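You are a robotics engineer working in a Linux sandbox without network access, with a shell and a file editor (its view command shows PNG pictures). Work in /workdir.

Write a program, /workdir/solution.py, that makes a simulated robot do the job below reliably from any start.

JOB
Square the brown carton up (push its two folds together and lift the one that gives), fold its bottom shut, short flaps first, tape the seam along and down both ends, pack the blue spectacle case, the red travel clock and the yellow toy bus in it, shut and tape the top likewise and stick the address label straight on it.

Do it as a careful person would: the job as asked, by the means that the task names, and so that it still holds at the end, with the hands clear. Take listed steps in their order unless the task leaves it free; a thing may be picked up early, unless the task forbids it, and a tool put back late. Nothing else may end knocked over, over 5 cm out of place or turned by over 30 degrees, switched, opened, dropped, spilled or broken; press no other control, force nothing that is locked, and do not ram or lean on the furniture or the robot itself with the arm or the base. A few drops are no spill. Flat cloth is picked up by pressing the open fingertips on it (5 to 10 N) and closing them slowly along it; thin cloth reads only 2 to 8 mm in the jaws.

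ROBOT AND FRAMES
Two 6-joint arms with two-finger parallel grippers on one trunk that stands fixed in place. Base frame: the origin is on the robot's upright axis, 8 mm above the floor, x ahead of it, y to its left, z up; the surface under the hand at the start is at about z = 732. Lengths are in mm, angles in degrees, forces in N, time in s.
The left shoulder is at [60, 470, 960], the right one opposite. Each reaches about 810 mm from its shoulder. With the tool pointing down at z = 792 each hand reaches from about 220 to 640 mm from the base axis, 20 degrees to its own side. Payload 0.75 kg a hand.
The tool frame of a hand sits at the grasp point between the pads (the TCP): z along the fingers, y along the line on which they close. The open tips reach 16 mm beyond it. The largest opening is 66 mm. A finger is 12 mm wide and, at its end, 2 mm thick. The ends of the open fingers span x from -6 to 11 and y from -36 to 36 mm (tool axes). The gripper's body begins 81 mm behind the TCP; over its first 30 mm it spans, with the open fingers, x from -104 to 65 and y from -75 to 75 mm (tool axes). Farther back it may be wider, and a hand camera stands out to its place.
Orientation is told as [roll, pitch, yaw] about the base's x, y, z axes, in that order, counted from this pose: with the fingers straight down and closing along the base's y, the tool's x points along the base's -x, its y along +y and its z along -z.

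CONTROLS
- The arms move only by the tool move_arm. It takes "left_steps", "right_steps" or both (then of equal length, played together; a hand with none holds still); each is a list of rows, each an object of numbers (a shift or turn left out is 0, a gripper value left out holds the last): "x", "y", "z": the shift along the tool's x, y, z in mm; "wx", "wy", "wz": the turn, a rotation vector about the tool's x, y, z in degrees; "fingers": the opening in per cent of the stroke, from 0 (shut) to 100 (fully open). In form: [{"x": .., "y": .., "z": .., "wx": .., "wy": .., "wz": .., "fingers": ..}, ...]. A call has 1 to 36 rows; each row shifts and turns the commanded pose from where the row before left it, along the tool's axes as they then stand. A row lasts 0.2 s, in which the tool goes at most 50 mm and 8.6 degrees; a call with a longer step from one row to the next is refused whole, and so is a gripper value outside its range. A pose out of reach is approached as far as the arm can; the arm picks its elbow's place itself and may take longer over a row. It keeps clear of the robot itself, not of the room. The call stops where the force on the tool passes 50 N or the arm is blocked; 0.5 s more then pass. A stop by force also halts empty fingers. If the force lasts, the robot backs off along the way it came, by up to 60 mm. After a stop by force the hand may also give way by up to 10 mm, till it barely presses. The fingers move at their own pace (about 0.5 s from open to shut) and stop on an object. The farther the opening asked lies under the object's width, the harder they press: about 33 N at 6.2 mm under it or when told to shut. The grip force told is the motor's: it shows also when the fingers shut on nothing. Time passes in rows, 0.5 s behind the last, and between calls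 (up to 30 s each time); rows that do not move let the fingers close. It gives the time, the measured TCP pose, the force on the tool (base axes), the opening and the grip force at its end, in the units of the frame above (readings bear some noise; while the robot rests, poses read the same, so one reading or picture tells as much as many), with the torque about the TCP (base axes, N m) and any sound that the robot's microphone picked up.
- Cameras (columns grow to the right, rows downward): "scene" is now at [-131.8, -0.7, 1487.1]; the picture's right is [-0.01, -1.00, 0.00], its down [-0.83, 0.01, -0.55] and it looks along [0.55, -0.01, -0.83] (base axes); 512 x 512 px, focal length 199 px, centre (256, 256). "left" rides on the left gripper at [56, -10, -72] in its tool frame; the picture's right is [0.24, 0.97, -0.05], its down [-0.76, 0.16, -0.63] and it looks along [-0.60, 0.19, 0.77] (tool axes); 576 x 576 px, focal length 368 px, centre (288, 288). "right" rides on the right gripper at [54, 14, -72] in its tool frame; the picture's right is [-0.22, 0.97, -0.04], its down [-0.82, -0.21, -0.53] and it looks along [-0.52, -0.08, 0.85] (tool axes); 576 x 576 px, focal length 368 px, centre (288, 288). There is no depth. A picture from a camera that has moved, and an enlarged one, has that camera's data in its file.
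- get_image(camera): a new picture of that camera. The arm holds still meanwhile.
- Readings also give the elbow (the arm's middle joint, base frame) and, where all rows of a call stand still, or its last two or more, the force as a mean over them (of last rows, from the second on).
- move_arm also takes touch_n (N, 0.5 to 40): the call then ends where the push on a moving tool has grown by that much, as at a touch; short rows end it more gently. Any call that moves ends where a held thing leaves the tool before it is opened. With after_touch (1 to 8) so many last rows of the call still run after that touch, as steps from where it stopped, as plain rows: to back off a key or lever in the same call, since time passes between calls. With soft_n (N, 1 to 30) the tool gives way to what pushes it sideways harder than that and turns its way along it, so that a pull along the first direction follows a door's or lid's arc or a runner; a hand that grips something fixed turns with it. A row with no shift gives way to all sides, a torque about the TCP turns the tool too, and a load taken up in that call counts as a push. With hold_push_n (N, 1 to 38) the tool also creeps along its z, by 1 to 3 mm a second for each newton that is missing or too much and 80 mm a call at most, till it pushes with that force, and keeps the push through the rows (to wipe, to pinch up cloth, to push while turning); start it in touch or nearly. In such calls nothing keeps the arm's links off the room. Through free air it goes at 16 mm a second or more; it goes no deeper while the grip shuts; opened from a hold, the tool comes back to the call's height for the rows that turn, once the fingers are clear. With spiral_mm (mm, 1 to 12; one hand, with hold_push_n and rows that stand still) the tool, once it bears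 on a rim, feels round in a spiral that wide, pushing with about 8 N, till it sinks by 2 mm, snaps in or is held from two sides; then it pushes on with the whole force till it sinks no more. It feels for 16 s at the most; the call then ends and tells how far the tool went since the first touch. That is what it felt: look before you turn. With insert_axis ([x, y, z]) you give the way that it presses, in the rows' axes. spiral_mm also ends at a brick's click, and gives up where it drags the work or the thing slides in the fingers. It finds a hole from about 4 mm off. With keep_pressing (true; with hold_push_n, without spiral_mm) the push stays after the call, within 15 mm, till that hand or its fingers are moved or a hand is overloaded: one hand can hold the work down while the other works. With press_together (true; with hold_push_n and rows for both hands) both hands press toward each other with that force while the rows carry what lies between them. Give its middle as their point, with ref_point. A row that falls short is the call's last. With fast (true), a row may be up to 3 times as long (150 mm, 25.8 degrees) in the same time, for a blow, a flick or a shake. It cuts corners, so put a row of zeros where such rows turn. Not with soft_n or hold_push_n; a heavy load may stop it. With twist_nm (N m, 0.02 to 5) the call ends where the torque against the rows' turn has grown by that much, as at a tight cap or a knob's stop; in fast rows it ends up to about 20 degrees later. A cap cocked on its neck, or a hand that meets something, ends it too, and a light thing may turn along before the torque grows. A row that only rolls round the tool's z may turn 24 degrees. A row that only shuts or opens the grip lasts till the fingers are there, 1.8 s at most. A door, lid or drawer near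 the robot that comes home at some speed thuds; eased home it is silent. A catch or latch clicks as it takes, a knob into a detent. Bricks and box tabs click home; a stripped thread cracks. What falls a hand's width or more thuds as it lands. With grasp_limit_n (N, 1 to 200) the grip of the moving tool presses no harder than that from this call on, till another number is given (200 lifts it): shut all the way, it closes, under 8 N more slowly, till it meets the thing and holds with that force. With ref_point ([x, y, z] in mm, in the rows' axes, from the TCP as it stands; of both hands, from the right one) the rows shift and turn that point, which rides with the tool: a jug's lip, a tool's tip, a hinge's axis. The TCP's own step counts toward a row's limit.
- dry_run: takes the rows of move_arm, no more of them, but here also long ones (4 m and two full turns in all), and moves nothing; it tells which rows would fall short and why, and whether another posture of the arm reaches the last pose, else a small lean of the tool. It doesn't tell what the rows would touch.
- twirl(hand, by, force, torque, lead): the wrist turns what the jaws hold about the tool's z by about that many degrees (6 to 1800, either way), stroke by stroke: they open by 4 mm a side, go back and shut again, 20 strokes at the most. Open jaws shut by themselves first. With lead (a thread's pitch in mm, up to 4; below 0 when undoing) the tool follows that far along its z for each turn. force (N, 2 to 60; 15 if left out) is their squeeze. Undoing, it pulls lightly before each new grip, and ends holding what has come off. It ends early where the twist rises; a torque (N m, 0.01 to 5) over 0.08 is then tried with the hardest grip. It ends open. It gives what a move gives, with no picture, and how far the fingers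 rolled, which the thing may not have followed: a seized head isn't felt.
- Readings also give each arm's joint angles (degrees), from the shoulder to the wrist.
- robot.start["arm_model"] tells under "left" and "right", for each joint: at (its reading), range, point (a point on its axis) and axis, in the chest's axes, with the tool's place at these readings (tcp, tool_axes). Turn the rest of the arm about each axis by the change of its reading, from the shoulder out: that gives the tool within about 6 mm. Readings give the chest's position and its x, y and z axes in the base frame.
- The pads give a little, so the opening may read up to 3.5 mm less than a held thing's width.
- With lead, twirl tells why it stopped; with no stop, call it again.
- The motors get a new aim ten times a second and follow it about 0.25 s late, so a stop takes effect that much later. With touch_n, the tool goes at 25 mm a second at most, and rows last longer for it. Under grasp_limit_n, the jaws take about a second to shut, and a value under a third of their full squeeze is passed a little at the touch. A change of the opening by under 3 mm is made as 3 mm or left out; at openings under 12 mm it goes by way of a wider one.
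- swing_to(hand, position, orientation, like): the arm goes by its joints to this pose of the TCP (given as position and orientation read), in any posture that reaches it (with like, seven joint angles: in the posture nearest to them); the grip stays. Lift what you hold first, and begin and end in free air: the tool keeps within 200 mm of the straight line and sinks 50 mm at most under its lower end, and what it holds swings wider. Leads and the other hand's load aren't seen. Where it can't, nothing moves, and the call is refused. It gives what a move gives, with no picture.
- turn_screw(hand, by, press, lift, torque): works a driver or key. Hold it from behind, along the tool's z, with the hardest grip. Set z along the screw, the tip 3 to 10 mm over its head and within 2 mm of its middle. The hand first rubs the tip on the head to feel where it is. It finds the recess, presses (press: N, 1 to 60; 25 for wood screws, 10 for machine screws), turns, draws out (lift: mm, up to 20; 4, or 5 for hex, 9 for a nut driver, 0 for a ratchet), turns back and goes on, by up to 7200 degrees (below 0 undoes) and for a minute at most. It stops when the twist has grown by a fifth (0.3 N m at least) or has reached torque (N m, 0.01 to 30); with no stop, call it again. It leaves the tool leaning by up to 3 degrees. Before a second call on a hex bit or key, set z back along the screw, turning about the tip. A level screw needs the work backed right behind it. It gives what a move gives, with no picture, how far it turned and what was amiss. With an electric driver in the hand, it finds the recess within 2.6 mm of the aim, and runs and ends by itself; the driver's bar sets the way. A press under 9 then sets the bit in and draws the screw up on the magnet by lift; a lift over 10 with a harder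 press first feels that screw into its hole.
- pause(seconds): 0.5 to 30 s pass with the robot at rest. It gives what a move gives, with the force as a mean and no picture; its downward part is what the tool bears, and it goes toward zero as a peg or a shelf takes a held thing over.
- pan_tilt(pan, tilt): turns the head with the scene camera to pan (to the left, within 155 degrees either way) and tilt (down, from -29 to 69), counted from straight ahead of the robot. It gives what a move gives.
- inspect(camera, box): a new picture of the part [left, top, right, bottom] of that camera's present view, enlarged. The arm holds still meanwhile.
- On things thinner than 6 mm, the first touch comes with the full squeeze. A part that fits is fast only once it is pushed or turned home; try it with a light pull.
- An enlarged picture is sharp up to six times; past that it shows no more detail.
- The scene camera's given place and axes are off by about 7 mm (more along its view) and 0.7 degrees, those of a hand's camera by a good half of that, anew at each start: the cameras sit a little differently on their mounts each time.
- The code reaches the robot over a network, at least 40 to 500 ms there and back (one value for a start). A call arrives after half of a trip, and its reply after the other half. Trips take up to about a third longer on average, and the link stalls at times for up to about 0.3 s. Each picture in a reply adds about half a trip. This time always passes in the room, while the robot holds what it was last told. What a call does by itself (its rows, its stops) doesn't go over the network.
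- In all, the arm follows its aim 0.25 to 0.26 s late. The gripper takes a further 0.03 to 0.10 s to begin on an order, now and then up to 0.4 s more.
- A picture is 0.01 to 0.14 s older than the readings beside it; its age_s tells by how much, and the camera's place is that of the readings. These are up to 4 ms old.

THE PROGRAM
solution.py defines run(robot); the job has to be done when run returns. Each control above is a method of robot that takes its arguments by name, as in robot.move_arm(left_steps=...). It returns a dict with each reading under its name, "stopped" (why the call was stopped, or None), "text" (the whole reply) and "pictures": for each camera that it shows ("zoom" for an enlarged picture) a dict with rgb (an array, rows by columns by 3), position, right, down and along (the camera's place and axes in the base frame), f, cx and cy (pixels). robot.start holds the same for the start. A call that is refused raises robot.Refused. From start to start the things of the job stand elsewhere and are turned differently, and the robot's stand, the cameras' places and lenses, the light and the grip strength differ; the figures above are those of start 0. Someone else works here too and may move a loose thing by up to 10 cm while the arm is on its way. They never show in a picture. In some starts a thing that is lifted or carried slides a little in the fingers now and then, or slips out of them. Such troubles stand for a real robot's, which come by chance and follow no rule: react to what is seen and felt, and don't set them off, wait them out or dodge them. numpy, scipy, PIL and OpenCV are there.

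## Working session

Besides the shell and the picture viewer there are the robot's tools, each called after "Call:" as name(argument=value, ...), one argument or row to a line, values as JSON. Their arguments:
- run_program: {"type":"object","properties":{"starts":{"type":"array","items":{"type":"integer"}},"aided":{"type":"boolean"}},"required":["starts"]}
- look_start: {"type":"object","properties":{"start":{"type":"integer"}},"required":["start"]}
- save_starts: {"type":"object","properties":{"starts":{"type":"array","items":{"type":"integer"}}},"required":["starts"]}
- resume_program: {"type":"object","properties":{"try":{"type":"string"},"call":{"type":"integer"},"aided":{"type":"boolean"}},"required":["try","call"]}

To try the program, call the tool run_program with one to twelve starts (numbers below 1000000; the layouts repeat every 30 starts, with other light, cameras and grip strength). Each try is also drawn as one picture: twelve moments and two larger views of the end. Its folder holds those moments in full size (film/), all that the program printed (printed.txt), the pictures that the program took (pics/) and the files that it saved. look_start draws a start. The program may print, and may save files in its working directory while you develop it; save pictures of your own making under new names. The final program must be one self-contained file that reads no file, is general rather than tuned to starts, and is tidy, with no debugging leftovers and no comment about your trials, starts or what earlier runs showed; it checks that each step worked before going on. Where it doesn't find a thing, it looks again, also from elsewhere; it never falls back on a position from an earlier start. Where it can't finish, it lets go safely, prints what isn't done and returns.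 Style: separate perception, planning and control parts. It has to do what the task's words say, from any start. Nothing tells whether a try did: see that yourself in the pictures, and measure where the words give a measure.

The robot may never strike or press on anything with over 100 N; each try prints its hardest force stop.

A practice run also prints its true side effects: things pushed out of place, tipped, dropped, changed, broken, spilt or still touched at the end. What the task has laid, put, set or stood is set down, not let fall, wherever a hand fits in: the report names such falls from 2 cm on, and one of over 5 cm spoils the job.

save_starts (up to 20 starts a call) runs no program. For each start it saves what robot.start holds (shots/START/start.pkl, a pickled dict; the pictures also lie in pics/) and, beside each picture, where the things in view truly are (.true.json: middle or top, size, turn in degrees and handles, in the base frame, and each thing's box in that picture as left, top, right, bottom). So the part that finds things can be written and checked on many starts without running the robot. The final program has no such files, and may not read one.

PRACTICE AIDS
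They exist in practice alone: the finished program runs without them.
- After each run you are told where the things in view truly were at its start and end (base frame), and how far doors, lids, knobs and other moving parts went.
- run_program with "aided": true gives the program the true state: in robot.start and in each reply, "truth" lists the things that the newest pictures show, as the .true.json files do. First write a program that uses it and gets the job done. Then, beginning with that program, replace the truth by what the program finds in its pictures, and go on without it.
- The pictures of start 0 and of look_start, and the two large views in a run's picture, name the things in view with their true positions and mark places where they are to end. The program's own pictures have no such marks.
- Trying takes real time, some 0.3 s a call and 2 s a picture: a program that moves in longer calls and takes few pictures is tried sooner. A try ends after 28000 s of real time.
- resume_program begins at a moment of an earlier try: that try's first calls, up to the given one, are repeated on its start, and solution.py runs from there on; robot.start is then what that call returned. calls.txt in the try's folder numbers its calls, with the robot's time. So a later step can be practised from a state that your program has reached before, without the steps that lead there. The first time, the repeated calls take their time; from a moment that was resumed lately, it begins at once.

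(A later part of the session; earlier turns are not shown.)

View /workdir/tmp/m.png

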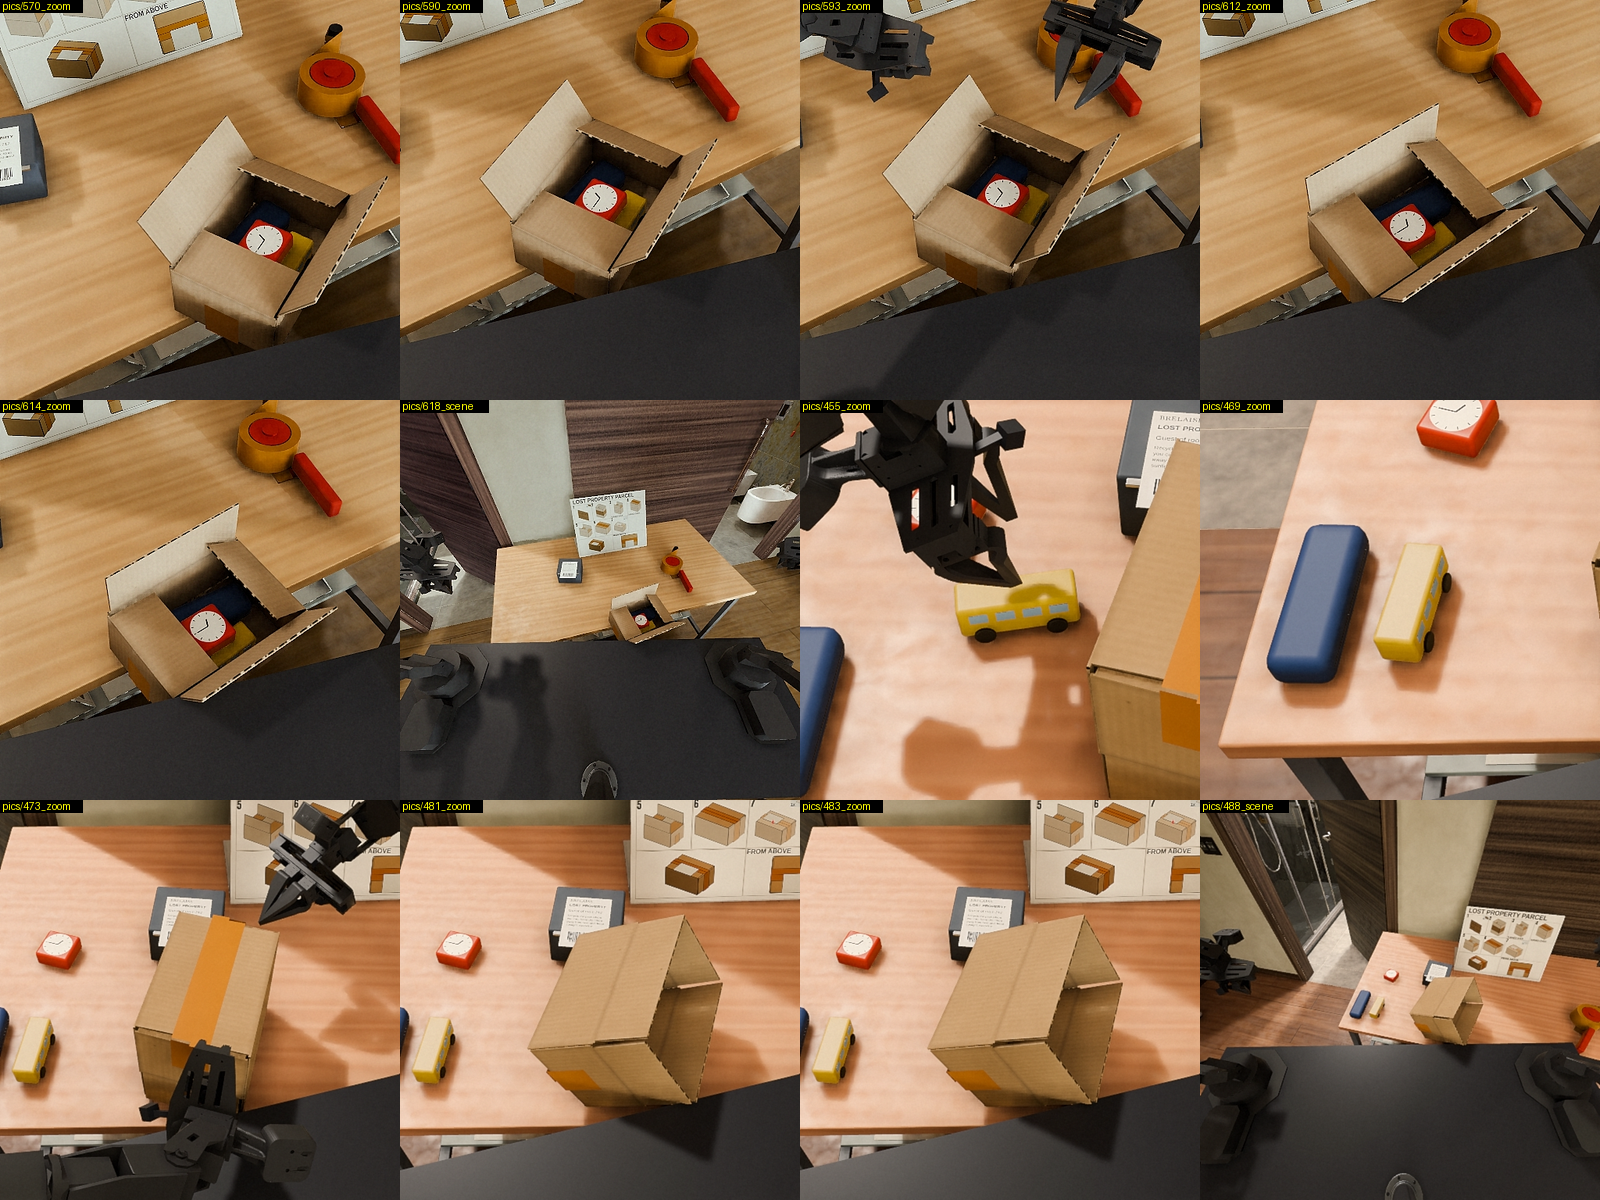

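```bash
cd /workdir/dev; R=../runs/151_start247/pics; S=../runs/151_start255/pics; ls $R/*.png | sed -n '1,200p' | xargs -n1 basename | tr '\n' ' '; python3 mont.py 4 400 $R/497_zoom.png $R/500_zoom.png $R/515_zoom.png $R/518_zoom.png $R/532_zoom.png $R/535_zoom.png $R/552_zoom.png $R/555_zoom.png; sed -n '425,445p' ../runs/151_start255/calls.txt; ls ../runs/151_start255/film; cat ../src/n_hands.py
```

```text
000_left.png 000_right.png 000_scene.png 006_scene.png 007_zoom.png 008_zoom.png 009_zoom.png 013_zoom.png 017_zoom.png 021_zoom.png 025_zoom.png 029_zoom.png 071_zoom.png 072_zoom.png 073_zoom.png 074_zoom.png 076_zoom.png 081_zoom.png 099_zoom.png 103_zoom.png 108_zoom.png 122_zoom.png 127_zoom.png 136_zoom.png 140_zoom.png 158_zoom.png 160_zoom.png 169_zoom.png 173_zoom.png 189_zoom.png 193_zoom.png 210_zoom.png 213_zoom.png 231_zoom.png 232_zoom.png 234_zoom.png 241_zoom.png 243_zoom.png 248_zoom.png 253_zoom.png 264_zoom.png 268_zoom.png 281_zoom.png 282_zoom.png 283_zoom.png 284_zoom.png 286_zoom.png 293_zoom.png 295_zoom.png 313_zoom.png 327_zoom.png 329_zoom.png 345_zoom.png 346_zoom.png 347_zoom.png 348_zoom.png 352_zoom.png 370_zoom.png 373_zoom.png 391_zoom.png 394_zoom.png 407_zoom.png 408_zoom.png 410_zoom.png 416_zoom.png 428_zoom.png 429_zoom.png 430_zoom.png 432_zoom.png 438_zoom.png 449_zoom.png 450_zoom.png 451_zoom.png 453_zoom.png 461_zoom.png 472_zoom.png 473_zoom.png 476_zoom.png 496_zoom.png 500_zoom.png 515_zoom.png 518_zoom.png 532_zoom.png 535_zoom.png 552_zoom.png 555_zoom.png 570_zoom.png 574_zoom.png 590_zoom.png 593_zoom.png 612_zoom.png 613_zoom.png 614_zoom.png 615_zoom.png 618_scene.png 619_zoom.png 620_zoom.png 623_scene.png 624_zoom.png 625_zoom.png 628_scene.png 425 1128.8 s move_arm
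426 1134.7 s move_arm
427 1135.0 s inspect
428 1145.9 s inspect
429 1176.5 s inspect
430 1187.8 s inspect
431 1219.5 s pan_tilt
432 1220.9 s pause
433 1221.2 s get_image
434 1221.8 s inspect
435 1231.6 s inspect
436 1263.5 s pan_tilt
437 1264.9 s pause
438 1265.2 s get_image
439 1265.8 s inspect
440 1276.0 s inspect
441 1307.7 s pan_tilt
442 1309.2 s pause
443 1309.6 s get_image
00_0s.png
01_44s.png
02_94s.png
03_141s.png
04_212s.png
05_304s.png
06_482s.png
07_674s.png
08_835s.png
09_988s.png
10_1221s.png
11_1310s.png
def persistent(step):
    """Make a step begin anew after a mishap, a few times over."""
    @functools.wraps(step)
    def attempts(worker, *arguments):
        for tries_left in range(11, -1, -1):
            try:
                return step(worker, *arguments)
            except Mishap as mishap:
                if not tries_left:
                    raise Trouble(str(mishap)) from None
                print(f'Once more, since {mishap}.')
                worker.back_off()
    return attempts


class Worker:
    """The skills that the steps of the job share: going about safely, and looking again."""

    HEAD = (-15, 53)

    def __init__(self, robot):
        self.rig = Rig(robot)
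        self.arms = self.rig.arms
        self.scene = Scene(self.rig.calibration, self.rig.view)
        self.held, self.stood_back, self.hid_carton = {}, False, False

    def gap_to_other(self, side, pose, width):
        arm = self.arms[side]
        room = Room(side, self.arms[OTHER[side]].boxes(), arm.width if width is None else width, arm.load)
        return room.gaps(arm.inverse(pose)).min()

    def travel(self, side, pose, width=None):
        """Take a hand through free air to a pose."""
        arm, scene = self.arms[side], self.scene
        if self.gap_to_other(side, pose, width) < 5 and not self.arms[OTHER[side]].push.any():
            self.park(OTHER[side])
        for _ in range(3):
            boxes = scene.boxes() + [scene.top()] + self.arms[OTHER[side]].boxes()
            boxes += [] if Carton in scene.taken else [scene.carton.box]
            path = Room(side, boxes, max(arm.width, width or 0), arm.load).route(arm.q, pose)
            arrived = self.rig.move(**{side: [Goal(step, width) for step in path]})
            self.check_hold(side)
            if arrived and (not arm.sure or norm(arm.shortfall) > 5):
                self.rig.swing(side, pose)
            if arrived and arm.sure:
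                return
        raise Trouble(f'the {side} hand does not get to its place')

    def travel_both(self, goals):
        for side in sorted(goals, key=lambda side: -self.gap_to_other(side, *goals[side][:2])):
            self.travel(side, *goals[side][:2])

    def shift(self, shifts, width=None, **options):
        """Move hands straight by so much from where they are meant to be."""
        return self.rig.move(**options, **{side: Goal(self.arms[side].aim.shifted(shift), width)
                                           for side, shift in shifts.items()})

    def set_down(self, side, pose, slide):
        """Lower a load till the table takes it over; it may have slid in the jaws by up to so many mm."""
        arm = self.arms[side]
        shortfall, force = np.clip(arm.shortfall[2], -3, 0), arm.force[2]
        for height in np.arange(slide, -5, -5):
            moved = self.rig.move(step=6, **{side: pose.shifted(height * UP)})
            if not moved or shortfall - arm.shortfall[2] > (3 if arm.force[2] > force + 3 else 7):
                break

    def withdraw(self, side, height):
        self.rig.move(step=15, **{side: raised(side, self.arms[side].aim, height)})

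    def back_off(self):
        """Raise the hands that are at the carton."""
        box = self.scene.carton.box
        for side, arm in reversed(self.arms.items()):
            lowest = arm.pose.at(arm.load.contact)
            if box.distance(lowest) < 25:
                self.rig.move(step=10, **{side: Goal()})
                self.withdraw(side, box.corners()[:, 2].max() + 40 - lowest[2])

    def park(self, *sides):
        for side in sides:
            if self.arms[side].pose.gap(PARKED[side])[0] > 20:
                self.travel(side, PARKED[side])

    def from_elsewhere(self, look, free_hands=()):
        """Repeat a look till it finds something: with the hands out of the way, then with the head turned."""
        found = look()
        self.stood_back = not found
        if not found:
            self.park(*free_hands)
            found = look()
        if not found:
            for pan in (14, -14):
                self.rig.turn_head(self.HEAD[0] + pan, self.HEAD[1])
                found = found or look()
            self.rig.turn_head(*self.HEAD)
        return found

    def peek_for(self, side, kind):
        """Look for a thing with a hand's camera: where it was, and along the robot's own front."""
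        scene = self.scene
        spots = [thing.middle for thing in scene.lying([kind])]
        for spot in spots + [vec(210, SIDES[side] * y, scene.table) for y in (350, 150, -50)]:
            plan = plan_peek(scene, side, spot)
            if plan:
                self.travel(side, plan.option[0], WIDEST)
                if scene.find_in(self.rig.hand_view(side), kind, spot, 160):
                    return scene.things[kind]
        raise Trouble(f'the {kind.name} is nowhere to be seen')

    def find(self, kind):
        side = 'right' if kind is GUN else 'left'
        self.park(side)
        thing = self.from_elsewhere(lambda: self.scene.look_for(kind), SIDES)
        return thing or self.peek_for(side, kind)

    def find_carton(self, guess, free_hands=SIDES, **latitude):
        self.scene.carton = guess
        carton = self.from_elsewhere(lambda: self.scene.look_at_carton(guess, **latitude), free_hands)
        if not carton:
            raise Trouble('the carton is not to be seen in the shape that it should have')
        return carton

    def check_unmoved(self, planned, free_hands=SIDES, shear=0):
        """With the hands in place, make sure that the carton is where it was; gives it as it is seen.

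        If they had to stand back for that just before, that look has to do wherever they hide it."""
        just_seen, self.hid_carton = self.hid_carton, False
        if just_seen:
            seen = self.scene.look_at_carton(planned, shear) or planned
        else:
            seen = self.find_carton(planned, free_hands, shear=shear)
            self.hid_carton = self.stood_back
        moved, turned = seen.tube.gap(planned.tube) if shear else seen.base.gap(planned.base)
        if moved > 10 or turned > 8 or self.hid_carton:
            raise Mishap('the carton was not seen where it had been')
        return seen

    def survey(self):
        if not self.from_elsewhere(lambda: self.scene.survey() is None):
            raise Trouble(f'the {self.scene.survey() or "table"} is nowhere to be seen')
        for kind in ITEMS:
            if kind not in self.scene.things:
                self.peek_for('left', kind)

    def drag(self, side, way):
        """Slide something over the table under the shut fingers. Their push is kept even, or they would wedge."""
        def advance(share):
            nonlocal push, rise
            moved = self.rig.move(**{side: Goal(way[1].toward(way[-2], share).shifted(rise * UP), None, push)})
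            excess = arm.force[2] - DRAG_PUSH
            push = np.clip(push + vec(*0.25 * (arm.shortfall - offset)[:2], 0.3 * excess), -12, 12)
            rise = np.clip(rise + 0.1 * excess, -12, 12)
            return moved

        self.travel(side, way[0], 0)
        self.rig.move(step=8, **{side: way[1]})
        arm, push, rise = self.arms[side], -4 * UP, 0.0
        offset = arm.shortfall
        for _ in range(10):
            if not advance(0) or abs(arm.force[2] - DRAG_PUSH) < 3.5:
                break
        count = int(way[1].gap(way[-2])[0] / 10) + 2
        for share in np.minimum(np.arange(1, count + 3) / count, 1):
            if not advance(share):
                break
        self.rig.move(step=10, **{side: [arm.pose.shifted(3 * UP), arm.pose.shifted(28 * UP)]})

    def grasp(self, side, what, load, width):
        """Shut the jaws on a thing of about some width."""
        self.rig.grip(**{side: 0})
        self.held[side] = what, width
        self.scene.taken.add(what)
        self.check_hold(side)
        self.arms[side].load = load

    def check_hold(self, side):
        if side in self.held:
            arm, (what, width) = self.arms[side], self.held[side]
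            if not 0.7 * width - 1.5 < arm.width < max(1.15 * width + 2, 10):
                self.scene.suppose_under(what, arm.pose.at(arm.load.centre))
                self.release(side, WIDEST)
                raise Mishap(f'the {side} hand has missed or lost what it was to hold')

    def release(self, side, width):
        self.arms[side].load = NO_LOAD
        self.scene.taken.discard(self.held.pop(side)[0])
        self.rig.move(rest=1, **{side: Goal()})
        self.rig.grip(**{side: width})

    def straddle(self, side, kind, pose, width):
        """Bring the open fingers down on either side of a thing. They feel their way, lest they tip and wedge it."""
        def sinks_to(goal):
            return self.rig.move(step=8, touch_n=15, **{side: goal}) and self.arms[side].shortfall[2] > -6

        self.travel(side, from_above(pose)[0], width)
        if self.scene.is_gone(kind):
            raise Mishap(f'the {kind.name} is not where it was')
        for aside in (0, 5, -5):
            beside = pose.shifted(aside * pose.R[:, 1])
            if aside:
                self.rig.move(step=8, **{side: [self.arms[side].pose.shifted(10 * UP), from_above(beside)[0]]})
                self.travel(side, from_above(beside)[0], width)
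            if sinks_to(beside.shifted(11 * UP)) and sinks_to(beside):
                return
        self.withdraw(side, 80)
        raise Mishap(f'a finger came down on the {kind.name}')

    def pick_up(self, thing, grasp):
        """Take an item in the left hand."""
        self.scene.things[thing.kind] = thing
        pose = thing.pose @ grasp
        self.straddle('left', thing.kind, pose, WIDEST)
        self.grasp('left', thing.kind, Load.held_by(pose, [thing.box], ITEM_WEIGHT), thing.size[1])
        self.shift({'left': 50 * UP}, step=12)
        self.check_hold('left')

    def put_down(self, thing, place, grasp):
        self.travel('left', (place @ grasp).shifted(30 * UP))
        self.set_down('left', place @ grasp, 9)
        self.release('left', WIDEST)
        self.scene.things[thing.kind] = thing._replace(pose=place)
        self.withdraw('left', 60)
        self.find(thing.kind)

    def pull_nearer(self, thing):
        """Slide an item to where it can be picked up, or put aside another one that hinders this."""
        scene, plan = self.scene, plan_pull(self.scene, thing)
        if plan:
            moved, way = plan.option
            self.drag('left', way)
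            scene.things[thing.kind] = moved
            return
        for other in scene.lying(ITEMS):
            if plan_pull(scene.imagined(without=other.kind), thing) and plan_aside(scene, other):
                return self.put_aside(other.kind)
        raise Trouble(f'the {thing.kind.name} is out of reach')

    @persistent
    def put_aside(self, kind, site=None):
        """Bring an item to a free place on the left, within easy reach also once the carton is at a site."""
        thing = self.find(kind)
        plan = site and plan_aside(self.scene, thing, while_packing(self.scene, site)) or plan_aside(self.scene, thing)
        if not plan:
            self.pull_nearer(thing)
            raise Mishap(f'the {kind.name} had to be pulled nearer')
        grasp, place = plan.option
        self.pick_up(thing, grasp)
        self.put_down(thing, place, grasp)

    def clear_site(self, options, slacks):
        """Choose among some places for the carton, and put aside the items that are in the way there."""
        for _ in range(5):
            place, in_the_way = choose_place(self.scene, options, slacks).needed
            in_the_way += hemmed_in(self.scene, place)
            log('site', f0([*place.base.p[:2], place.base.yaw]), *[k.name.split()[1] for k in in_the_way])
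            if not in_the_way:
                return place
            self.put_aside(in_the_way[0], place)
        return best_of(options, least(functools.partial(slacks, boxes=self.scene.boxes()))).needed

    def show_fingers(self):
        """Show the fingertips to the head's camera in several postures."""
        seen = dict.fromkeys(SIDES, 0)
        for pair in SHOWN:
            poses = {side: tip_pose(place[:3], tool_axes(*place[3:])) for side, place in zip(SIDES, pair)}
            poses = {side: pose for side, pose in poses.items()
                     if Room(side, self.scene.boxes()).gaps(self.arms[side].inverse(pose)).min() > 25}
            if len(poses) < 2 or min(seen.values()) >= 5:
                continue
            self.travel_both({side: Goal(pose, WIDEST) for side, pose in poses.items()})
            left, right = (arm.tip for arm in self.arms.values())
            picture = self.rig.raw_view((left + right) / 2, norm(left - right) / 2 + 100)
            for side, arm in self.arms.items():
                seen[side] += self.rig.calibration.see_fingers(picture, side, arm.q_read, arm.width)
        if min(seen.values()) < 2:
            raise Trouble('the fingertips are not to be seen')
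        self.rig.calibration.solve()

    def touch_table(self, side, near):
        arm, plan = self.arms[side], plan_touch(self.scene, side, near)
        if not plan:
            return
        pose, first = plan.option[0], 8 if self.rig.calibration.touches else 28
        self.travel(side, pose.shifted(75 * UP), 0)
        if self.rig.move(step=5, touch_n=15, **{side: pose.shifted(first * UP)}):
            for height in range(first - 4, -60, -4):
                before = arm.tip[2]
                if not self.rig.move(**{side: pose.shifted(height * UP)}):
                    break
                if arm.force[2] > 20 or (before - arm.tip[2] < 1.5 and arm.shortfall[2] < -3.5):
                    self.rig.calibration.touch(side, arm.q_read)
                    break
        self.rig.move(**{side: pose.shifted(75 * UP)})

    def get_ready(self):
        """Find the things, and bring camera, arms and table into one frame."""
        for side in SIDES:
            self.rig.swing(side, PARKED[side])
        self.rig.turn_head(*self.HEAD)
        self.survey()
        self.show_fingers()
        for side, places in (('right', ((380, -40), (330, -480))), ('left', ((330, 260), (340, 0)))):
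            for near in places:
                self.touch_table(side, near)
            self.park(side)
        if not self.rig.calibration.touches:
            raise Trouble('the table is not to be felt')
        self.survey()

Traceback (most recent call last):
  File "/workdir/dev/mont.py", line 16, in <module>
    mont(sys.argv[3:], '/workdir/tmp/m.png', int(sys.argv[1]), int(sys.argv[2]))
    ~~~~^^^^^^^^^^^^^^^^^^^^^^^^^^^^^^^^^^^^^^^^^^^^^^^^^^^^^^^^^^^^^^^^^^^^^^^^
  File "/workdir/dev/mont.py", line 6, in mont
    im=Image.open(f).convert('RGB'); w,h=im.size; s=size/max(w,h)
       ~~~~~~~~~~^^^
FileNotFoundError: [Errno 2] No such file or directory: '../runs/151_start247/pics/497_zoom.png'
```

View /workdir/tmp/m.png

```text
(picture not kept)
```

```bash
cd /workdir/dev; R=../runs/151_start247/pics; S=../runs/151_start255/pics; python3 mont.py 4 400 $R/476_zoom.png $R/496_zoom.png $R/515_zoom.png $R/532_zoom.png $R/552_zoom.png $R/555_zoom.png $R/574_zoom.png ../runs/151_start255/film/11_1310s.png; sed -n '415,428p' ../runs/151_start255/calls.txt; cat ../src/i_plan_steps.py | sed -n 1,110p; cat ../src/f_carton.py
```

```text
415 1090.0 s move_arm
416 1090.3 s inspect
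417 1097.9 s move_arm
418 1105.3 s move_arm
419 1105.7 s inspect
420 1108.5 s move_arm
421 1110.2 s move_arm
422 1112.5 s move_arm
423 1118.1 s move_arm
424 1122.3 s move_arm
425 1128.8 s move_arm
426 1134.7 s move_arm
427 1135.0 s inspect
428 1145.9 s inspect
# ======================================================================================
# Planning: where the hands go in each step
# ======================================================================================

PARKED = {'left': tip_pose((250, 440, 1030), tool_axes(0, 10)),
          'right': tip_pose((270, -530, 1110), tool_axes(-15, 30))}
# Fingertips (x, y, z, facing, lean, roll) of the left and the right hand as they are shown to the camera.
SHOWN = [((400, 120, 880, 120, 20, 120), (360, -180, 880, 90, 20, 130)),
         ((330, 90, 880, 180, 20, 170), (320, -370, 880, 90, 20, 140)),
         ((300, -80, 880, -90, 40, -130), (300, -480, 880, 60, 40, 130)),
         ((250, 50, 1000, -150, 60, -170), (320, -200, 1000, 120, 20, 150)),
         ((390, 140, 880, -120, 40, -150), (250, -80, 1000, 90, 60, 140)),
         ((240, 190, 1000, -90, 20, -130), (350, -90, 880, 90, 40, 130)),
         ((300, 250, 880, -90, 40, -140), (260, -130, 1000, -120, 20, -120)),
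         ((300, -60, 880, -90, 40, -130), (310, -510, 880, -120, 0, -70))]


def choose_place(scene, options, slacks):
    """The first good place for the carton, and the items that have to be put aside for it.

    slacks(place, boxes) yields what has to hold. The first option is where the carton is, for which less will do."""
    def best(places, but):
        slack = least(functools.partial(slacks, boxes=scene.boxes(but)))
        return best_of(places, lambda place: slack(place) / (0.35 if place is options[0] else 0.8))

    free = best(options, ITEMS)
    if not free:
        return free
    as_it_is = best(options, ())
    if as_it_is.slack < min(free.slack, 0.8):
        in_the_way = [thing for thing in scene.lying(ITEMS)
                      if best([free.option], set(ITEMS) - {thing.kind}).slack < min(free.slack, 1)]
        later = scene.imagined(as_it_is.option)
        if not as_it_is or all(plan_aside(scene, thing) or not plan_item_grasp(later, thing) for thing in in_the_way):
            return free._replace(option=(free.option, [thing.kind for thing in in_the_way]))
    return as_it_is._replace(option=(as_it_is.option, []))


def from_above(pose):
    return [pose.shifted(65 * UP), pose.shifted(30 * UP), pose]


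def plan_touch(scene, side, near):
    """A pose with the shut fingers on a free spot of the table."""
    places = scene.places(near, 200, 25)
    places = places[scene.edge_distance(places) > 50]
    room = Room(side, scene.boxes() + [scene.carton.box], 0)
    return room.choose(([tip_pose(place, tool_axes(-45 * SIDES[side], 5))]
                        for place in sorted(places, key=lambda place: norm(place[:2] - near))), 35)


def plan_peek(scene, side, spot):
    """A pose from which a hand's camera sees a spot on the table that is hidden from the head's."""
    room = Room(side, scene.boxes() + [scene.carton.box, scene.top(-60)])
    axes = (tool_axes(-SIDES[side] * facing, lean) for facing, lean in around((105, 135, 75, 45), (-10, 5, -25)))
    return room.choose(([Pose(spot - each @ IN_SIGHT, each)] for each in axes), 30)


class FoldGrip(namedtuple('FoldGrip', 'side lean roll rise', defaults=[0.0])):
    """The upper edges of the fingertips, set into one of the lying carton's two folds or a little higher."""

    def edge(self, tool):
        return tool.at((8.2 if self.roll else -1.7, 0, TIP[2]))

    def pose(self, carton, back=0.0, up=0.0):
        """The tool's pose at the fold, or back and up from it; never lower than with the fingertips on the table."""
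        sign = SIDES[self.side]
        spot = carton.tube.at(-sign * (LENGTH * EX + WIDTH * carton.across) / 2) + carton.base.R @ (-sign * back, 0, up)
        spot[2] = max(spot[2], carton.base.p[2] + 10 * sin(self.lean)) + self.rise
        straightened = np.interp(carton.corner, (HALF_OPEN, PAST_SQUARE), (0, 17 * (sign < 0)))
        axes = tool_axes(carton.base.yaw + 90 - 90 * sign, self.lean - straightened, self.roll)
        return Pose(spot - self.edge(Pose(np.zeros(3), axes)), axes)


FOLD_GRIPS = {'left': [FoldGrip('left', lean, 0) for lean in (27, 25, 30)],
              'right': [FoldGrip('right', 20, 180), FoldGrip('right', 28, 0), FoldGrip('right', 15, 180)]}
FOLD_WIDTHS = {'left': 14, 'right': 44}
BACKSTOP = FoldGrip('left', 40, 0, 6)
HALF_OPEN, PAST_SQUARE, OVERBENT = 60.0, 91.0, 135.0


def plan_opening(carton, boxes):
    """How each hand takes its fold of the lying carton."""
    shapes = [carton._replace(corner=corner) for corner in (carton.corner, 35, HALF_OPEN)]
    grips, slack = {}, 1.0
    for side, options in FOLD_GRIPS.items():
        room = Room(side, boxes, FOLD_WIDTHS[side])
        choice = best_of(options, lambda grip: room.slack([grip.pose(carton, 10), *map(grip.pose, shapes)]))
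        if not choice:
            return choice
        grips[side], slack = choice.option, min(slack, choice.slack)
    return Choice(grips, min(slack, Blocks([ROBOT_PLATE]).gaps(shapes[1].outline()).min() / 20 - 0.4))


@functools.lru_cache(maxsize=None)
def sites(table):
    """Places for the standing carton within reach of both hands, the best first."""
    near = around(either_way(75, 15), either_way(80, 20), either_way(15, 5))
    far = around(either_way(80, 20), (0, -110, 110, -140, 150, 190, 230), (0, -15, -30, -45))
    return [upright(395 + x, y - 90, table, yaw - 44) for x, y, yaw in near + far]


def plan_lift_by_flap(carton, site, boxes):
    """Poses in which the right hand nears the lying tube's upper flap, pinches it, lifts it and stands it up."""
    def way(turn, tilt, roll):
        def pinch(shape, tilt=0):
            axes = rot_x(tilt) @ tool_axes(0, 0, roll) @ rot_y(turn)
            return shape.hinge(BACK) @ tip_pose((0, -2 - tilt / 4, 26), axes)

        grasp, down = pinch(carton, tilt), pinch(carton._replace(base=site, lying=False))
# ======================================================================================
# Perception: the carton
# ======================================================================================

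LENGTH, WIDTH, DEPTH, FLAP, BOARD = 210.0, 140.0, 101.0, 70.0, 3.5
FRONT, RIGHT, BACK, LEFT = range(4)
HALF_WALLS = [vec(LENGTH / 2, 0, DEPTH / 2), vec(WIDTH / 2, 0, DEPTH / 2 - BOARD)] * 2
END = LENGTH / 2 + BOARD
TAPE_WIDTH = 48.0
FLAT = 2.0      # the angle at the folds of a flat carton


class Carton(namedtuple('Carton', 'base lying corner flaps under')):
    """The carton's place and shape.

    `base` is on the table with x along the long walls, from left to right: under the left fold while
    the carton lies, else under its middle. `corner` is the angle between the front and the left wall.
    `flaps` tells how far inward each flap at the free end is bent, `under` the same for the other end."""

    @classmethod
    def flat(cls, base):
        return cls(base, True, FLAT, np.zeros(4), 0.0)

    @classmethod
    def standing(cls, base, under, flaps=0.0):
        return cls(base, False, 90.0, np.zeros(4) + flaps, under)

    @property
    def across(self):
        return vec(cos(self.corner), sin(self.corner), 0)

    @property
    def tube(self):
        """The frame in the middle of the walls: y toward the back wall, z toward the free end."""
        if self.lying:
            fold = self.base @ Pose(BOARD * UP, rot_x(90))
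            return Pose(fold.at(LENGTH / 2 * EX + WIDTH / 2 * self.across), fold.R)
        return self.base.shifted((DEPTH / 2 + (BOARD if self.under else FLAP)) * UP)

    @property
    def rim(self):
        """The frame between the hinges of the long flaps at the free end."""
        return self.tube @ upright(0, 0, DEPTH / 2, 0)

    def wall(self, k):
        """The frame in the middle of a wall's inner face: y inward, z toward the free end."""
        is_long = k in (FRONT, BACK)
        wall = upright(*(-WIDTH / 2 * self.across), 0) if is_long else upright(LENGTH / 2, 0, 0, self.corner)
        return self.tube @ upright(0, 0, 0, 180 * (k in (BACK, LEFT))) @ wall

    def hinge(self, k):
        return self.wall(k) @ upright(0, 0, HALF_WALLS[k][2], 0)

    def panels(self):
        """For each wall: itself, its free flap and its other flap."""
        panels = []
        for k, (angle, half) in enumerate(zip(self.flaps, HALF_WALLS)):
            wall, side = self.wall(k), half[0] - 3
            panels += [Box(wall, -half - BOARD * EY, half),
                       Box(wall @ Pose(half * UP, rot_x(-angle)), vec(-side, -BOARD, 0), vec(side, 0, FLAP)),
                       Box(wall @ Pose(-half * UP, rot_x(self.under)), vec(-side, -BOARD, -FLAP), vec(side, 0, 0))]
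        return panels

    def solids(self):
        return [panel.corners() for panel in self.panels()]

    @property
    def box(self):
        corners = self.base.local(np.vstack(self.solids()))
        return Box(self.base, corners.min(0), corners.max(0))

    @property
    def middle(self):
        return self.tube.p

    def outline(self):
        """Points along the edges of the board."""
        return self.base.at(carton_outline(self.lying, round(self.corner), tuple(np.round(self.flaps)), self.under))

    @property
    def shut(self):
        return self.flaps.min() > 85

    @property
    def open_ended(self):
        return max(self.under, *self.flaps) < 30

    @property
    def full(self):
        return self.shut and self.under > 0

    def lines(self, picture, spacing=14):
        """The edges that the camera can see: of the board or, on a shut carton, of its outline and the tape."""
        panels = self.panels()
        if self.shut:
            tape = self.rim.at(box_corners((-END, -TAPE_WIDTH / 2, BOARD), (END, TAPE_WIDTH / 2, BOARD)))
            return Lines.joined([silhouettes(picture, [solid], spacing) for solid in (tape, np.vstack(self.solids()))])
        sides, top, bottom = [(0, 1), (2, 3), (4, 5), (6, 7)], [(1, 5), (3, 7)], [(0, 4), (2, 6)]
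        pairs = itertools.cycle((sides[:3] + top + bottom, sides + top, sides + bottom))
        ends = np.vstack([panel.corners()[np.array(pair)] for panel, pair in zip(panels, pairs)])
        lines = Lines.between(ends[:, 0], ends[:, 1], spacing)
        return lines.where(~Blocks(panels).hide(picture.camera.p, lines.points))

    def tumbled(self):
        """The ways in which the empty carton may come to rest."""
        foot, under = upright(*self.middle[:2], self.base.p[2], self.base.yaw), 90.0 if self.shut else self.under
        standing = Carton(foot, False, 180 - self.corner if self.shut else self.corner, np.zeros(4), under)
        lying = [standing._replace(base=foot @ upright(0, 0, 0, turn) @ upright(-LENGTH / 2, 0, 0, 0), lying=True)
                 for turn in (0, 180)]
        return [standing, *lying, Carton.standing(foot, 0.0, under)] if under else [standing, lying[0]]

    def changed(self, values):
        """The carton shifted in x and y, turned, sheared and with its flaps bent by so much."""
        base = Pose(self.base.p + (*values[:2], 0), rot_z(values[2]) @ self.base.R)
        return self._replace(base=base, corner=max(self.corner + values[3], FLAT), flaps=self.flaps + values[4:])


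@functools.lru_cache(maxsize=None)
def carton_outline(*shape):
    """The points lie closest at the foot and at the label's height, where a corner could get between them."""
    carton = Carton(upright(0, 0, 0, 0), *shape)
    coarse, fine = (np.vstack([edge_points(solid, spacing) for solid in carton.solids()]) for spacing in (40, 6))
    foot = fine[fine[:, 2] < 5]
    points = np.vstack([foot, foot + 60 * (carton.corner > 45) * UP, coarse])
    points = points[np.argsort(-np.linalg.norm(points - coarse.mean(0), axis=1))]
    return points[np.unique(np.round(points / 12), axis=0, return_index=True)[1]]


def match_carton(edges, guess, reach, turn, shear, bend):
    """The carton that best matches a picture, within so much of a guess."""
    def judge(values, level):
        lines = guess.changed(values).lines(edges.picture)
        return edges.total(lines.counted_once(edges.picture) if bend or guess.lying else lines, level)

    shifts, found = area(np.zeros(3), reach, reach, 7), []
    shears = [change for change in steps(shear, 5) if not change or FLAT - 5 < guess.corner + change < 105]
    for yaw, corner in grid(steps(turn, 4), shears):
        lines = guess.changed(vec(0, 0, yaw, corner, 0, 0, 0, 0)).lines(edges.picture, 28)
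        scores = edges.total(lines.counted_once(edges.picture) if guess.lying else lines, 0, shifts)
        found += [(scores[k], *shifts[k, :2], yaw, corner) for k in np.argsort(-scores)[:3]]
    fits = []
    for start in distinct(found, reach / 10, 3 if bend else 6):
        values = vec(*start, 0, 0, 0, 0)
        for move, angle in zip(np.eye(8)[4:], guess.flaps):
            bends = [change for change in steps(bend, 4) if not change or -50 < angle + change < 104]
            values = max(values + np.outer(bends, move), key=lambda trial: judge(trial, 0))
        fits.append(climb(judge, values, (4, 4, 2, 3 * (shear > 0), *[4 * (bend > 0)] * 4)))
    return guess.changed(max(fits, key=lambda fit: fit[1])[0])
```

View /workdir/tmp/m.png

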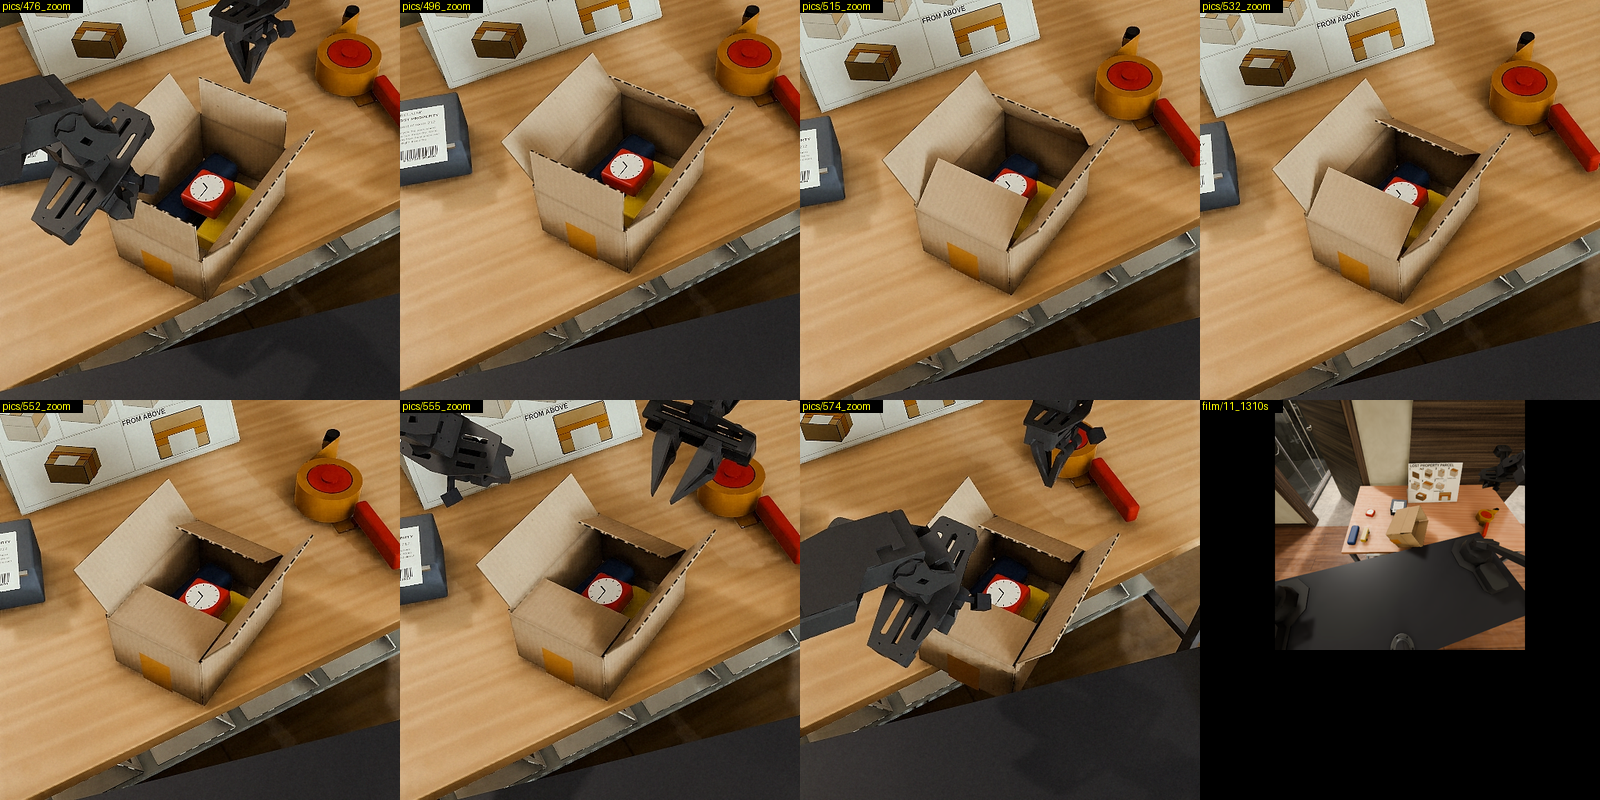

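```bash
cd /workdir; ls -t dev | head -30; cat dev/cp.py; sed -n '/^class Room/,$p' src/h_plan.py; ls runs/149_start227/pics | grep png | tail -24 | tr '\n' ' '
```

```text
t15.py
sim.py
t227.py
t232b.py
t232.py
t231.py
slide.py
s315b.py
slide2.py
s315.py
s312.py
k.sh
tip2.py
tip.py
lib.py
tc.py
lint.py
drags.py
gunerr.py
cp.py
sq.py
packed.py
t1.py
sunk.py
drift.py
resid.py
t.py
guntest.py
t2.py
gunpics.pkl
import sys; sys.path.insert(0,'/workdir/dev')
import lib
from lib import *
class _U(pickle.Unpickler):
    def persistent_load(s,k): return None if k=='robot' else getattr(lib,k)
def load_job(run,name):
    n,d=_U(open(glob.glob(f'/workdir/runs/{run}/cp_{name}.pkl')[0],'rb')).load(); j=Job.__new__(Job); j.__dict__.update(d); j.scene.__dict__.setdefault("gun_droops",False); return j
class Room:
    """What one arm, with its hand and its load, has to keep clear of."""

    def __init__(self, side, boxes, width=WIDEST, load=NO_LOAD):
        self.arm, self.blocks = Kinematics(side), Blocks(boxes)
        self.hand = np.vstack([hand_points(round(width))] + [edge_points(box.corners(), 35) for box in load.boxes])

    def gaps(self, q):
        tool, joints, _ = self.arm.chain(q)
        ends = link_box(joints[2], joints[3], 32).corners()
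        forearm = np.linspace(ends[::2], ends[1::2], 8).reshape(-1, 3)
        return self.blocks.gaps(np.vstack([tool.at(self.hand), forearm]))

    def slack(self, way, gap=12.0):
        """1 or more where a way is well within reach and clear by the gap, 0 or less where it is not at all."""
        angles = [self.arm.inverse(goal.pose) for goal in as_goals(way)]
        slack = min(map(self.arm.margin, angles)) / 12
        if slack <= 0 or np.abs(np.diff(angles, axis=0)).max(initial=0) > 170:
            return 0.0
        return min(slack, min(self.gaps(q).min() for q in angles) / gap)

    def choose(self, options, gap=12.0):
        """The best of some ways."""
        return best_of(options, lambda way: self.slack(way, gap))

    def _raised(self, q, shift):
        raised = self.arm.inverse(self.arm.forward(q).shifted(shift), q)
        raised[2] = max(raised[2], CRANK + 20)
        return raised if self.arm.margin(raised) > 0 and np.abs(raised - q).max() < 60 else vec(*raised[:3], *q[3:])

    def _detours(self, start, goal):
        yield []
        for lift in (50, 100, 170, 250):
            first, last = self._raised(start, lift * UP), self._raised(goal, lift * UP)
            yield from ([last], [first], [first, last])
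        chance = np.random.default_rng(0)
        for _ in range(150):
            first, middle, last = (self._raised(q, chance.uniform((-spread, -spread, 0), (spread, spread, 2 * spread)))
                                   for q, spread in ((start, 60), ((start + goal) / 2, 170), (goal, 60)))
            yield [first, middle, last]

    def _spaced(self, corners):
        path = []
        for a, b in zip(corners, corners[1:]):
            poses = [self.arm.forward(q) for q in np.linspace(a, b, 5)]
            rows = max(np.max(np.divide(p.gap(n), (32, 6.4))) for p, n in zip(poses, poses[1:])) * 4
            path += list(np.linspace(a, b, int(max(rows, np.abs(b - a).max() / 12)) + 2)[1:])
        return path

    def route(self, start, pose):
        """Poses that lead from some joint angles to a pose, giving all things a berth."""
        goal = self.arm.inverse(pose)
        ends = [(self.arm.forward(q).p, self.gaps(q)) for q in (start, goal)]

        def is_clear(q, slope, berth):
            here = self.arm.forward(q).p
            needed = np.min([gaps - 5 + slope * norm(here - end) for end, gaps in ends], 0)
            return (self.gaps(q) >= np.minimum(needed, berth)).all()

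        for care in ((0.25, 30), (0, 30), (0, 14), (0, 3)):
            for detour in self._detours(start, goal):
                path = self._spaced([start, *detour, goal])
                if all(is_clear(q, *care) for q in path):
                    return [self.arm.forward(q) for q in path]
        raise Trouble(f'there is no free way for the {self.arm.side} hand')


def raised(side, pose, height):
    """A pose with the fingertips straight above another's, and the hand leaning as far as its reach asks."""
    arm, tip = Kinematics(side), pose.at(TIP) + height * UP
    outward = rot_z(heading(tip - arm.shoulder))
    poses = [tip_pose(tip, outward @ rot_y(-lean) @ outward.T @ pose.R) for lean in range(0, 25, 3)]
    return best_of(poses, lambda each: arm.margin(arm.inverse(each)) / 6).option or poses[0]


def choose_ways(ways, boxes, width=WIDEST):
    """For each hand the best of the ways that ways(side) yields."""
    chosen, slack = {}, 1.0
    for side in SIDES:
        choice = Room(side, boxes, width).choose(ways(side))
        if not choice:
            return choice
        chosen[side], slack = choice.option, min(slack, choice.slack)
    return Choice(chosen, slack)

ls: cannot access 'runs/149_start227/pics': No such file or directory
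```

```bash
cd /workdir; sed -n '1,/^class Room/p' src/h_plan.py; grep -n "def hand_points" -B22 -A22 src/b_robot.py; ls -t tmp/*.py | head
```

```text
# ======================================================================================
# Planning: room for an arm
# ======================================================================================

def around(*ranges):
    """All combinations of some values, each range given with its best value first; the best come first."""
    ranks = grid(*[np.arange(len(values)) for values in ranges])
    order = np.argsort(((ranks / np.maximum(ranks.max(0), 2)) ** 2).sum(1), kind='stable')
    return [tuple(values[k] for values, k in zip(ranges, rank)) for rank in ranks[order]]


def either_way(reach, step):
    return sorted(steps(reach, step), key=abs)


class Choice(namedtuple('Choice', 'option slack')):
    """An option with its slack: 1 or more is ample, at 0 or less it will not do and the choice is false."""

    def __bool__(self):
        return bool(self.slack > 0)

    @property
    def needed(self):
        """The option, where the job cannot go on without one."""
        if not self:
            raise Cramped('there is no room for the hands')
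        return self.option


def best_of(options, slack):
    """The first option with ample slack. The more fair ones have been seen, the less will do."""
    best, fair = Choice(None, 0.0), 0
    for option in options:
        choice = Choice(option, slack(option))
        best = max(best, choice, key=lambda each: each.slack)
        if best.slack * (1 + fair / 4) >= 1:
            break
        fair += bool(choice)
    return best


def least(slacks):
    """Make one slack of those that a generator yields, ending at the first that will not do."""
    def slack(option):
        lowest = 1.0
        for value in slacks(option):
            lowest = min(lowest, float(value))
            if lowest <= 0:
                break
        return lowest
    return slack


class Room:
54-    pieces += [box_corners((-26, side * width / 2, -81), (22, side * (width / 2 + 27), -46)) for side in (1, -1)]
55-    return [tool.at(piece) for piece in pieces + [box_corners(*block) for block in HAND_BLOCKS]]
56-
57-
58-def hand_boxes(tool):
59-    fingers = ((-22, -55, -81), (20, 55, TIP[2]))
60-    return [Box(tool, vec(*low), vec(*high)) for low, high in HAND_BLOCKS + [fingers]]
61-
62-
63-def edge_points(corners, spacing=22):
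64-    """Points along the twelve edges of a solid whose corners are ordered as a box's."""
65-    points = [corners]
66-    for a, b in itertools.combinations(range(8), 2):
67-        if a ^ b in (1, 2, 4):
68-            points.append(np.linspace(corners[a], corners[b], int(norm(corners[b] - corners[a]) / spacing) + 2)[1:-1])
69-    return np.vstack(points)
70-
71-
72-TRUNK_SOLIDS = [edge_points(box.corners(), 30) for box in (ROBOT_PLATE, *ARM_BASES)]
73-
74-
75-@functools.lru_cache(maxsize=None)
76:def hand_points(width):
77-    """Points all over a hand, in tool axes."""
78-    return np.vstack([edge_points(piece) for piece in hand_solids(upright(0, 0, 0, 0), width)])
79-
80-
81-def link_box(start, end, radius):
82-    along = unit(end - start)
83-    axes = rot_z(heading(along)) @ rot_y(heading((along[2], norm(along[:2]))))
84-    return Box(Pose(start, axes), vec(-radius, -radius, -radius), vec(radius, radius, norm(end - start) + 0.6 * radius))
85-
86-
87-class Load(namedtuple('Load', 'boxes weight centre contact')):
88-    """What a hand carries, in tool axes, and the point with which it pushes on things."""
89-
90-    @classmethod
91-    def held_by(cls, tool, boxes, weight, contact=None):
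92-        boxes = [box._replace(pose=tool.inverse() @ box.pose) for box in boxes]
93-        return cls(boxes, weight, boxes[0].corners().mean(0), TIP if contact is None else tool.local(contact))
94-
95-    def placed(self, tool):
96-        return [box._replace(pose=tool @ box.pose) for box in self.boxes]
97-
98-
tmp/final_151.py
tmp/_all.py
tmp/st.py
tmp/e.py
tmp/d15.py
tmp/q.py
tmp/x.py
tmp/cling.py
tmp/t.py
tmp/tp.py
```

```bash
cd /workdir; cat dev/t227.py; sed -n 40,56p src/b_robot.py; ls runs | tail -30 | tr '\n' ' '; grep -l "long flaps jam" runs/*/printed.txt; sed -n '/def move/,/def swing/p' src/m_control.py | head -90
```

```text
from cp import *
lib.log=lambda *a:None
job=load_job('148_start317','tape_bottom'); sc=job.scene
for k,t in sc.things.items(): print(k.name,f0(t.pose.p),round(t.pose.yaw),f0(t.size))
c0=sc.carton; print(f0(c0.base.p),c0.base.yaw)
for x,y,yaw in ((395,-130,-44),(405,-130,-42),(395,-110,-44),(395,-90,-44),(330,-150,-50)):
    c=c0._replace(base=upright(x,y,sc.table,yaw),under=True,flaps=vec(*[{FRONT:-33,BACK:-33,LEFT:92,RIGHT:58}[k] for k in range(4)]))
    p=plan_first_long_flap(c,sc.boxes(),'right')
    print(f0(c.base.p[:2]),round(c.base.yaw),round(p.slack,2),p and round(np.degrees(np.arccos(-p.option['right'][0].pose.R[2,2]))),p and round(c.base.local(p.option['left'][4].pose.at(TIP))[0]))
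    R=Room('right',sc.boxes(),26)
    for lean in (68,56,44):
      for turn in (0,-20,20):
        a,d=pressing(c.rim.at((84,-34,(lean-70)/2)),tool_axes(inward(c.base,'right')+turn,lean),26,-8*UP,95)
        q=[R.arm.inverse(g.pose) for g in (a,d)]; print('    ',lean,turn,[round(R.arm.margin(k)) for k in q],[(round(R.gaps(k).min()),int(R.gaps(k).argmin())) for k in q],end='')
      print()
    corners = []
    for back in (0.0, length):
        for x in (-1.7 - 0.39 * back, 8.2 + 0.23 * back):
            for y in (0.1 * back, 1.7 + 0.41 * back):
                corners.append((x, side * (width / 2 + y), TIP[2] - back))
    return np.array(corners)


SHUT_TIP = np.vstack([finger_hull(0, side, 0) for side in (-1, 1)])


def hand_solids(tool, width):
    """The convex pieces of a hand, each as its corners."""
    pieces = [finger_hull(width, side, 62) for side in (1, -1)]
    pieces += [box_corners((-26, side * width / 2, -81), (22, side * (width / 2 + 27), -46)) for side in (1, -1)]
    return [tool.at(piece) for piece in pieces + [box_corners(*block) for block in HAND_BLOCKS]]

149_start226 149_start227 149_start228 149_start229 149_start230 149_start231 149_start232 149_start233 150_start234 150_start235 150_start236 150_start237 150_start238 150_start239 150_start240 150_start241 150_start261 150_start262 151_start242 151_start243 151_start244 151_start245 151_start246 151_start247 151_start248 151_start249 151_start250 151_start255 151_start257 151_start291 runs/081_start22/printed.txt
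runs/084_start0/printed.txt
runs/088_start0/printed.txt
runs/112_start5/printed.txt
runs/149_start227/printed.txt
runs/150_start238/printed.txt
runs/151_start247/printed.txt
    def move(self, step=36.0, turn=7.0, rest=0, **orders):
        """Lead one hand or both (left=..., right=...) through poses or goals; False if that was stopped.

        Other orders are passed on to the robot."""
        goals = {side: as_goals(orders.pop(side)) for side in SIDES if side in orders}
        rows = {side: own + [{'x': 0.0}] * rest for side, own in self._rows(goals, step, turn).items()}
        for first in range(0, len(next(iter(rows.values()))), 36):
            part = {side + '_steps': own[first:first + 36] for side, own in rows.items()}
            reply = self._take(self.robot.move_arm(**part, **orders))
            if reply['stopped']:
                for side in SIDES if 'measured one' in reply['stopped'] else goals:
                    self.arms[side].forget_command()
                return False
            for side in goals:
                self.arms[side].sure &= side + ' hand out of reach' not in reply['text'] and 'hold_push_n' not in orders
        return True

    def grip(self, **widths):
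        """Set the jaws of one hand or both, with the arms at rest."""
        return self.move(rest=2, **{side: Goal(None, width, self.arms[side].push) for side, width in widths.items()})

    def swing(self, side, pose):
```

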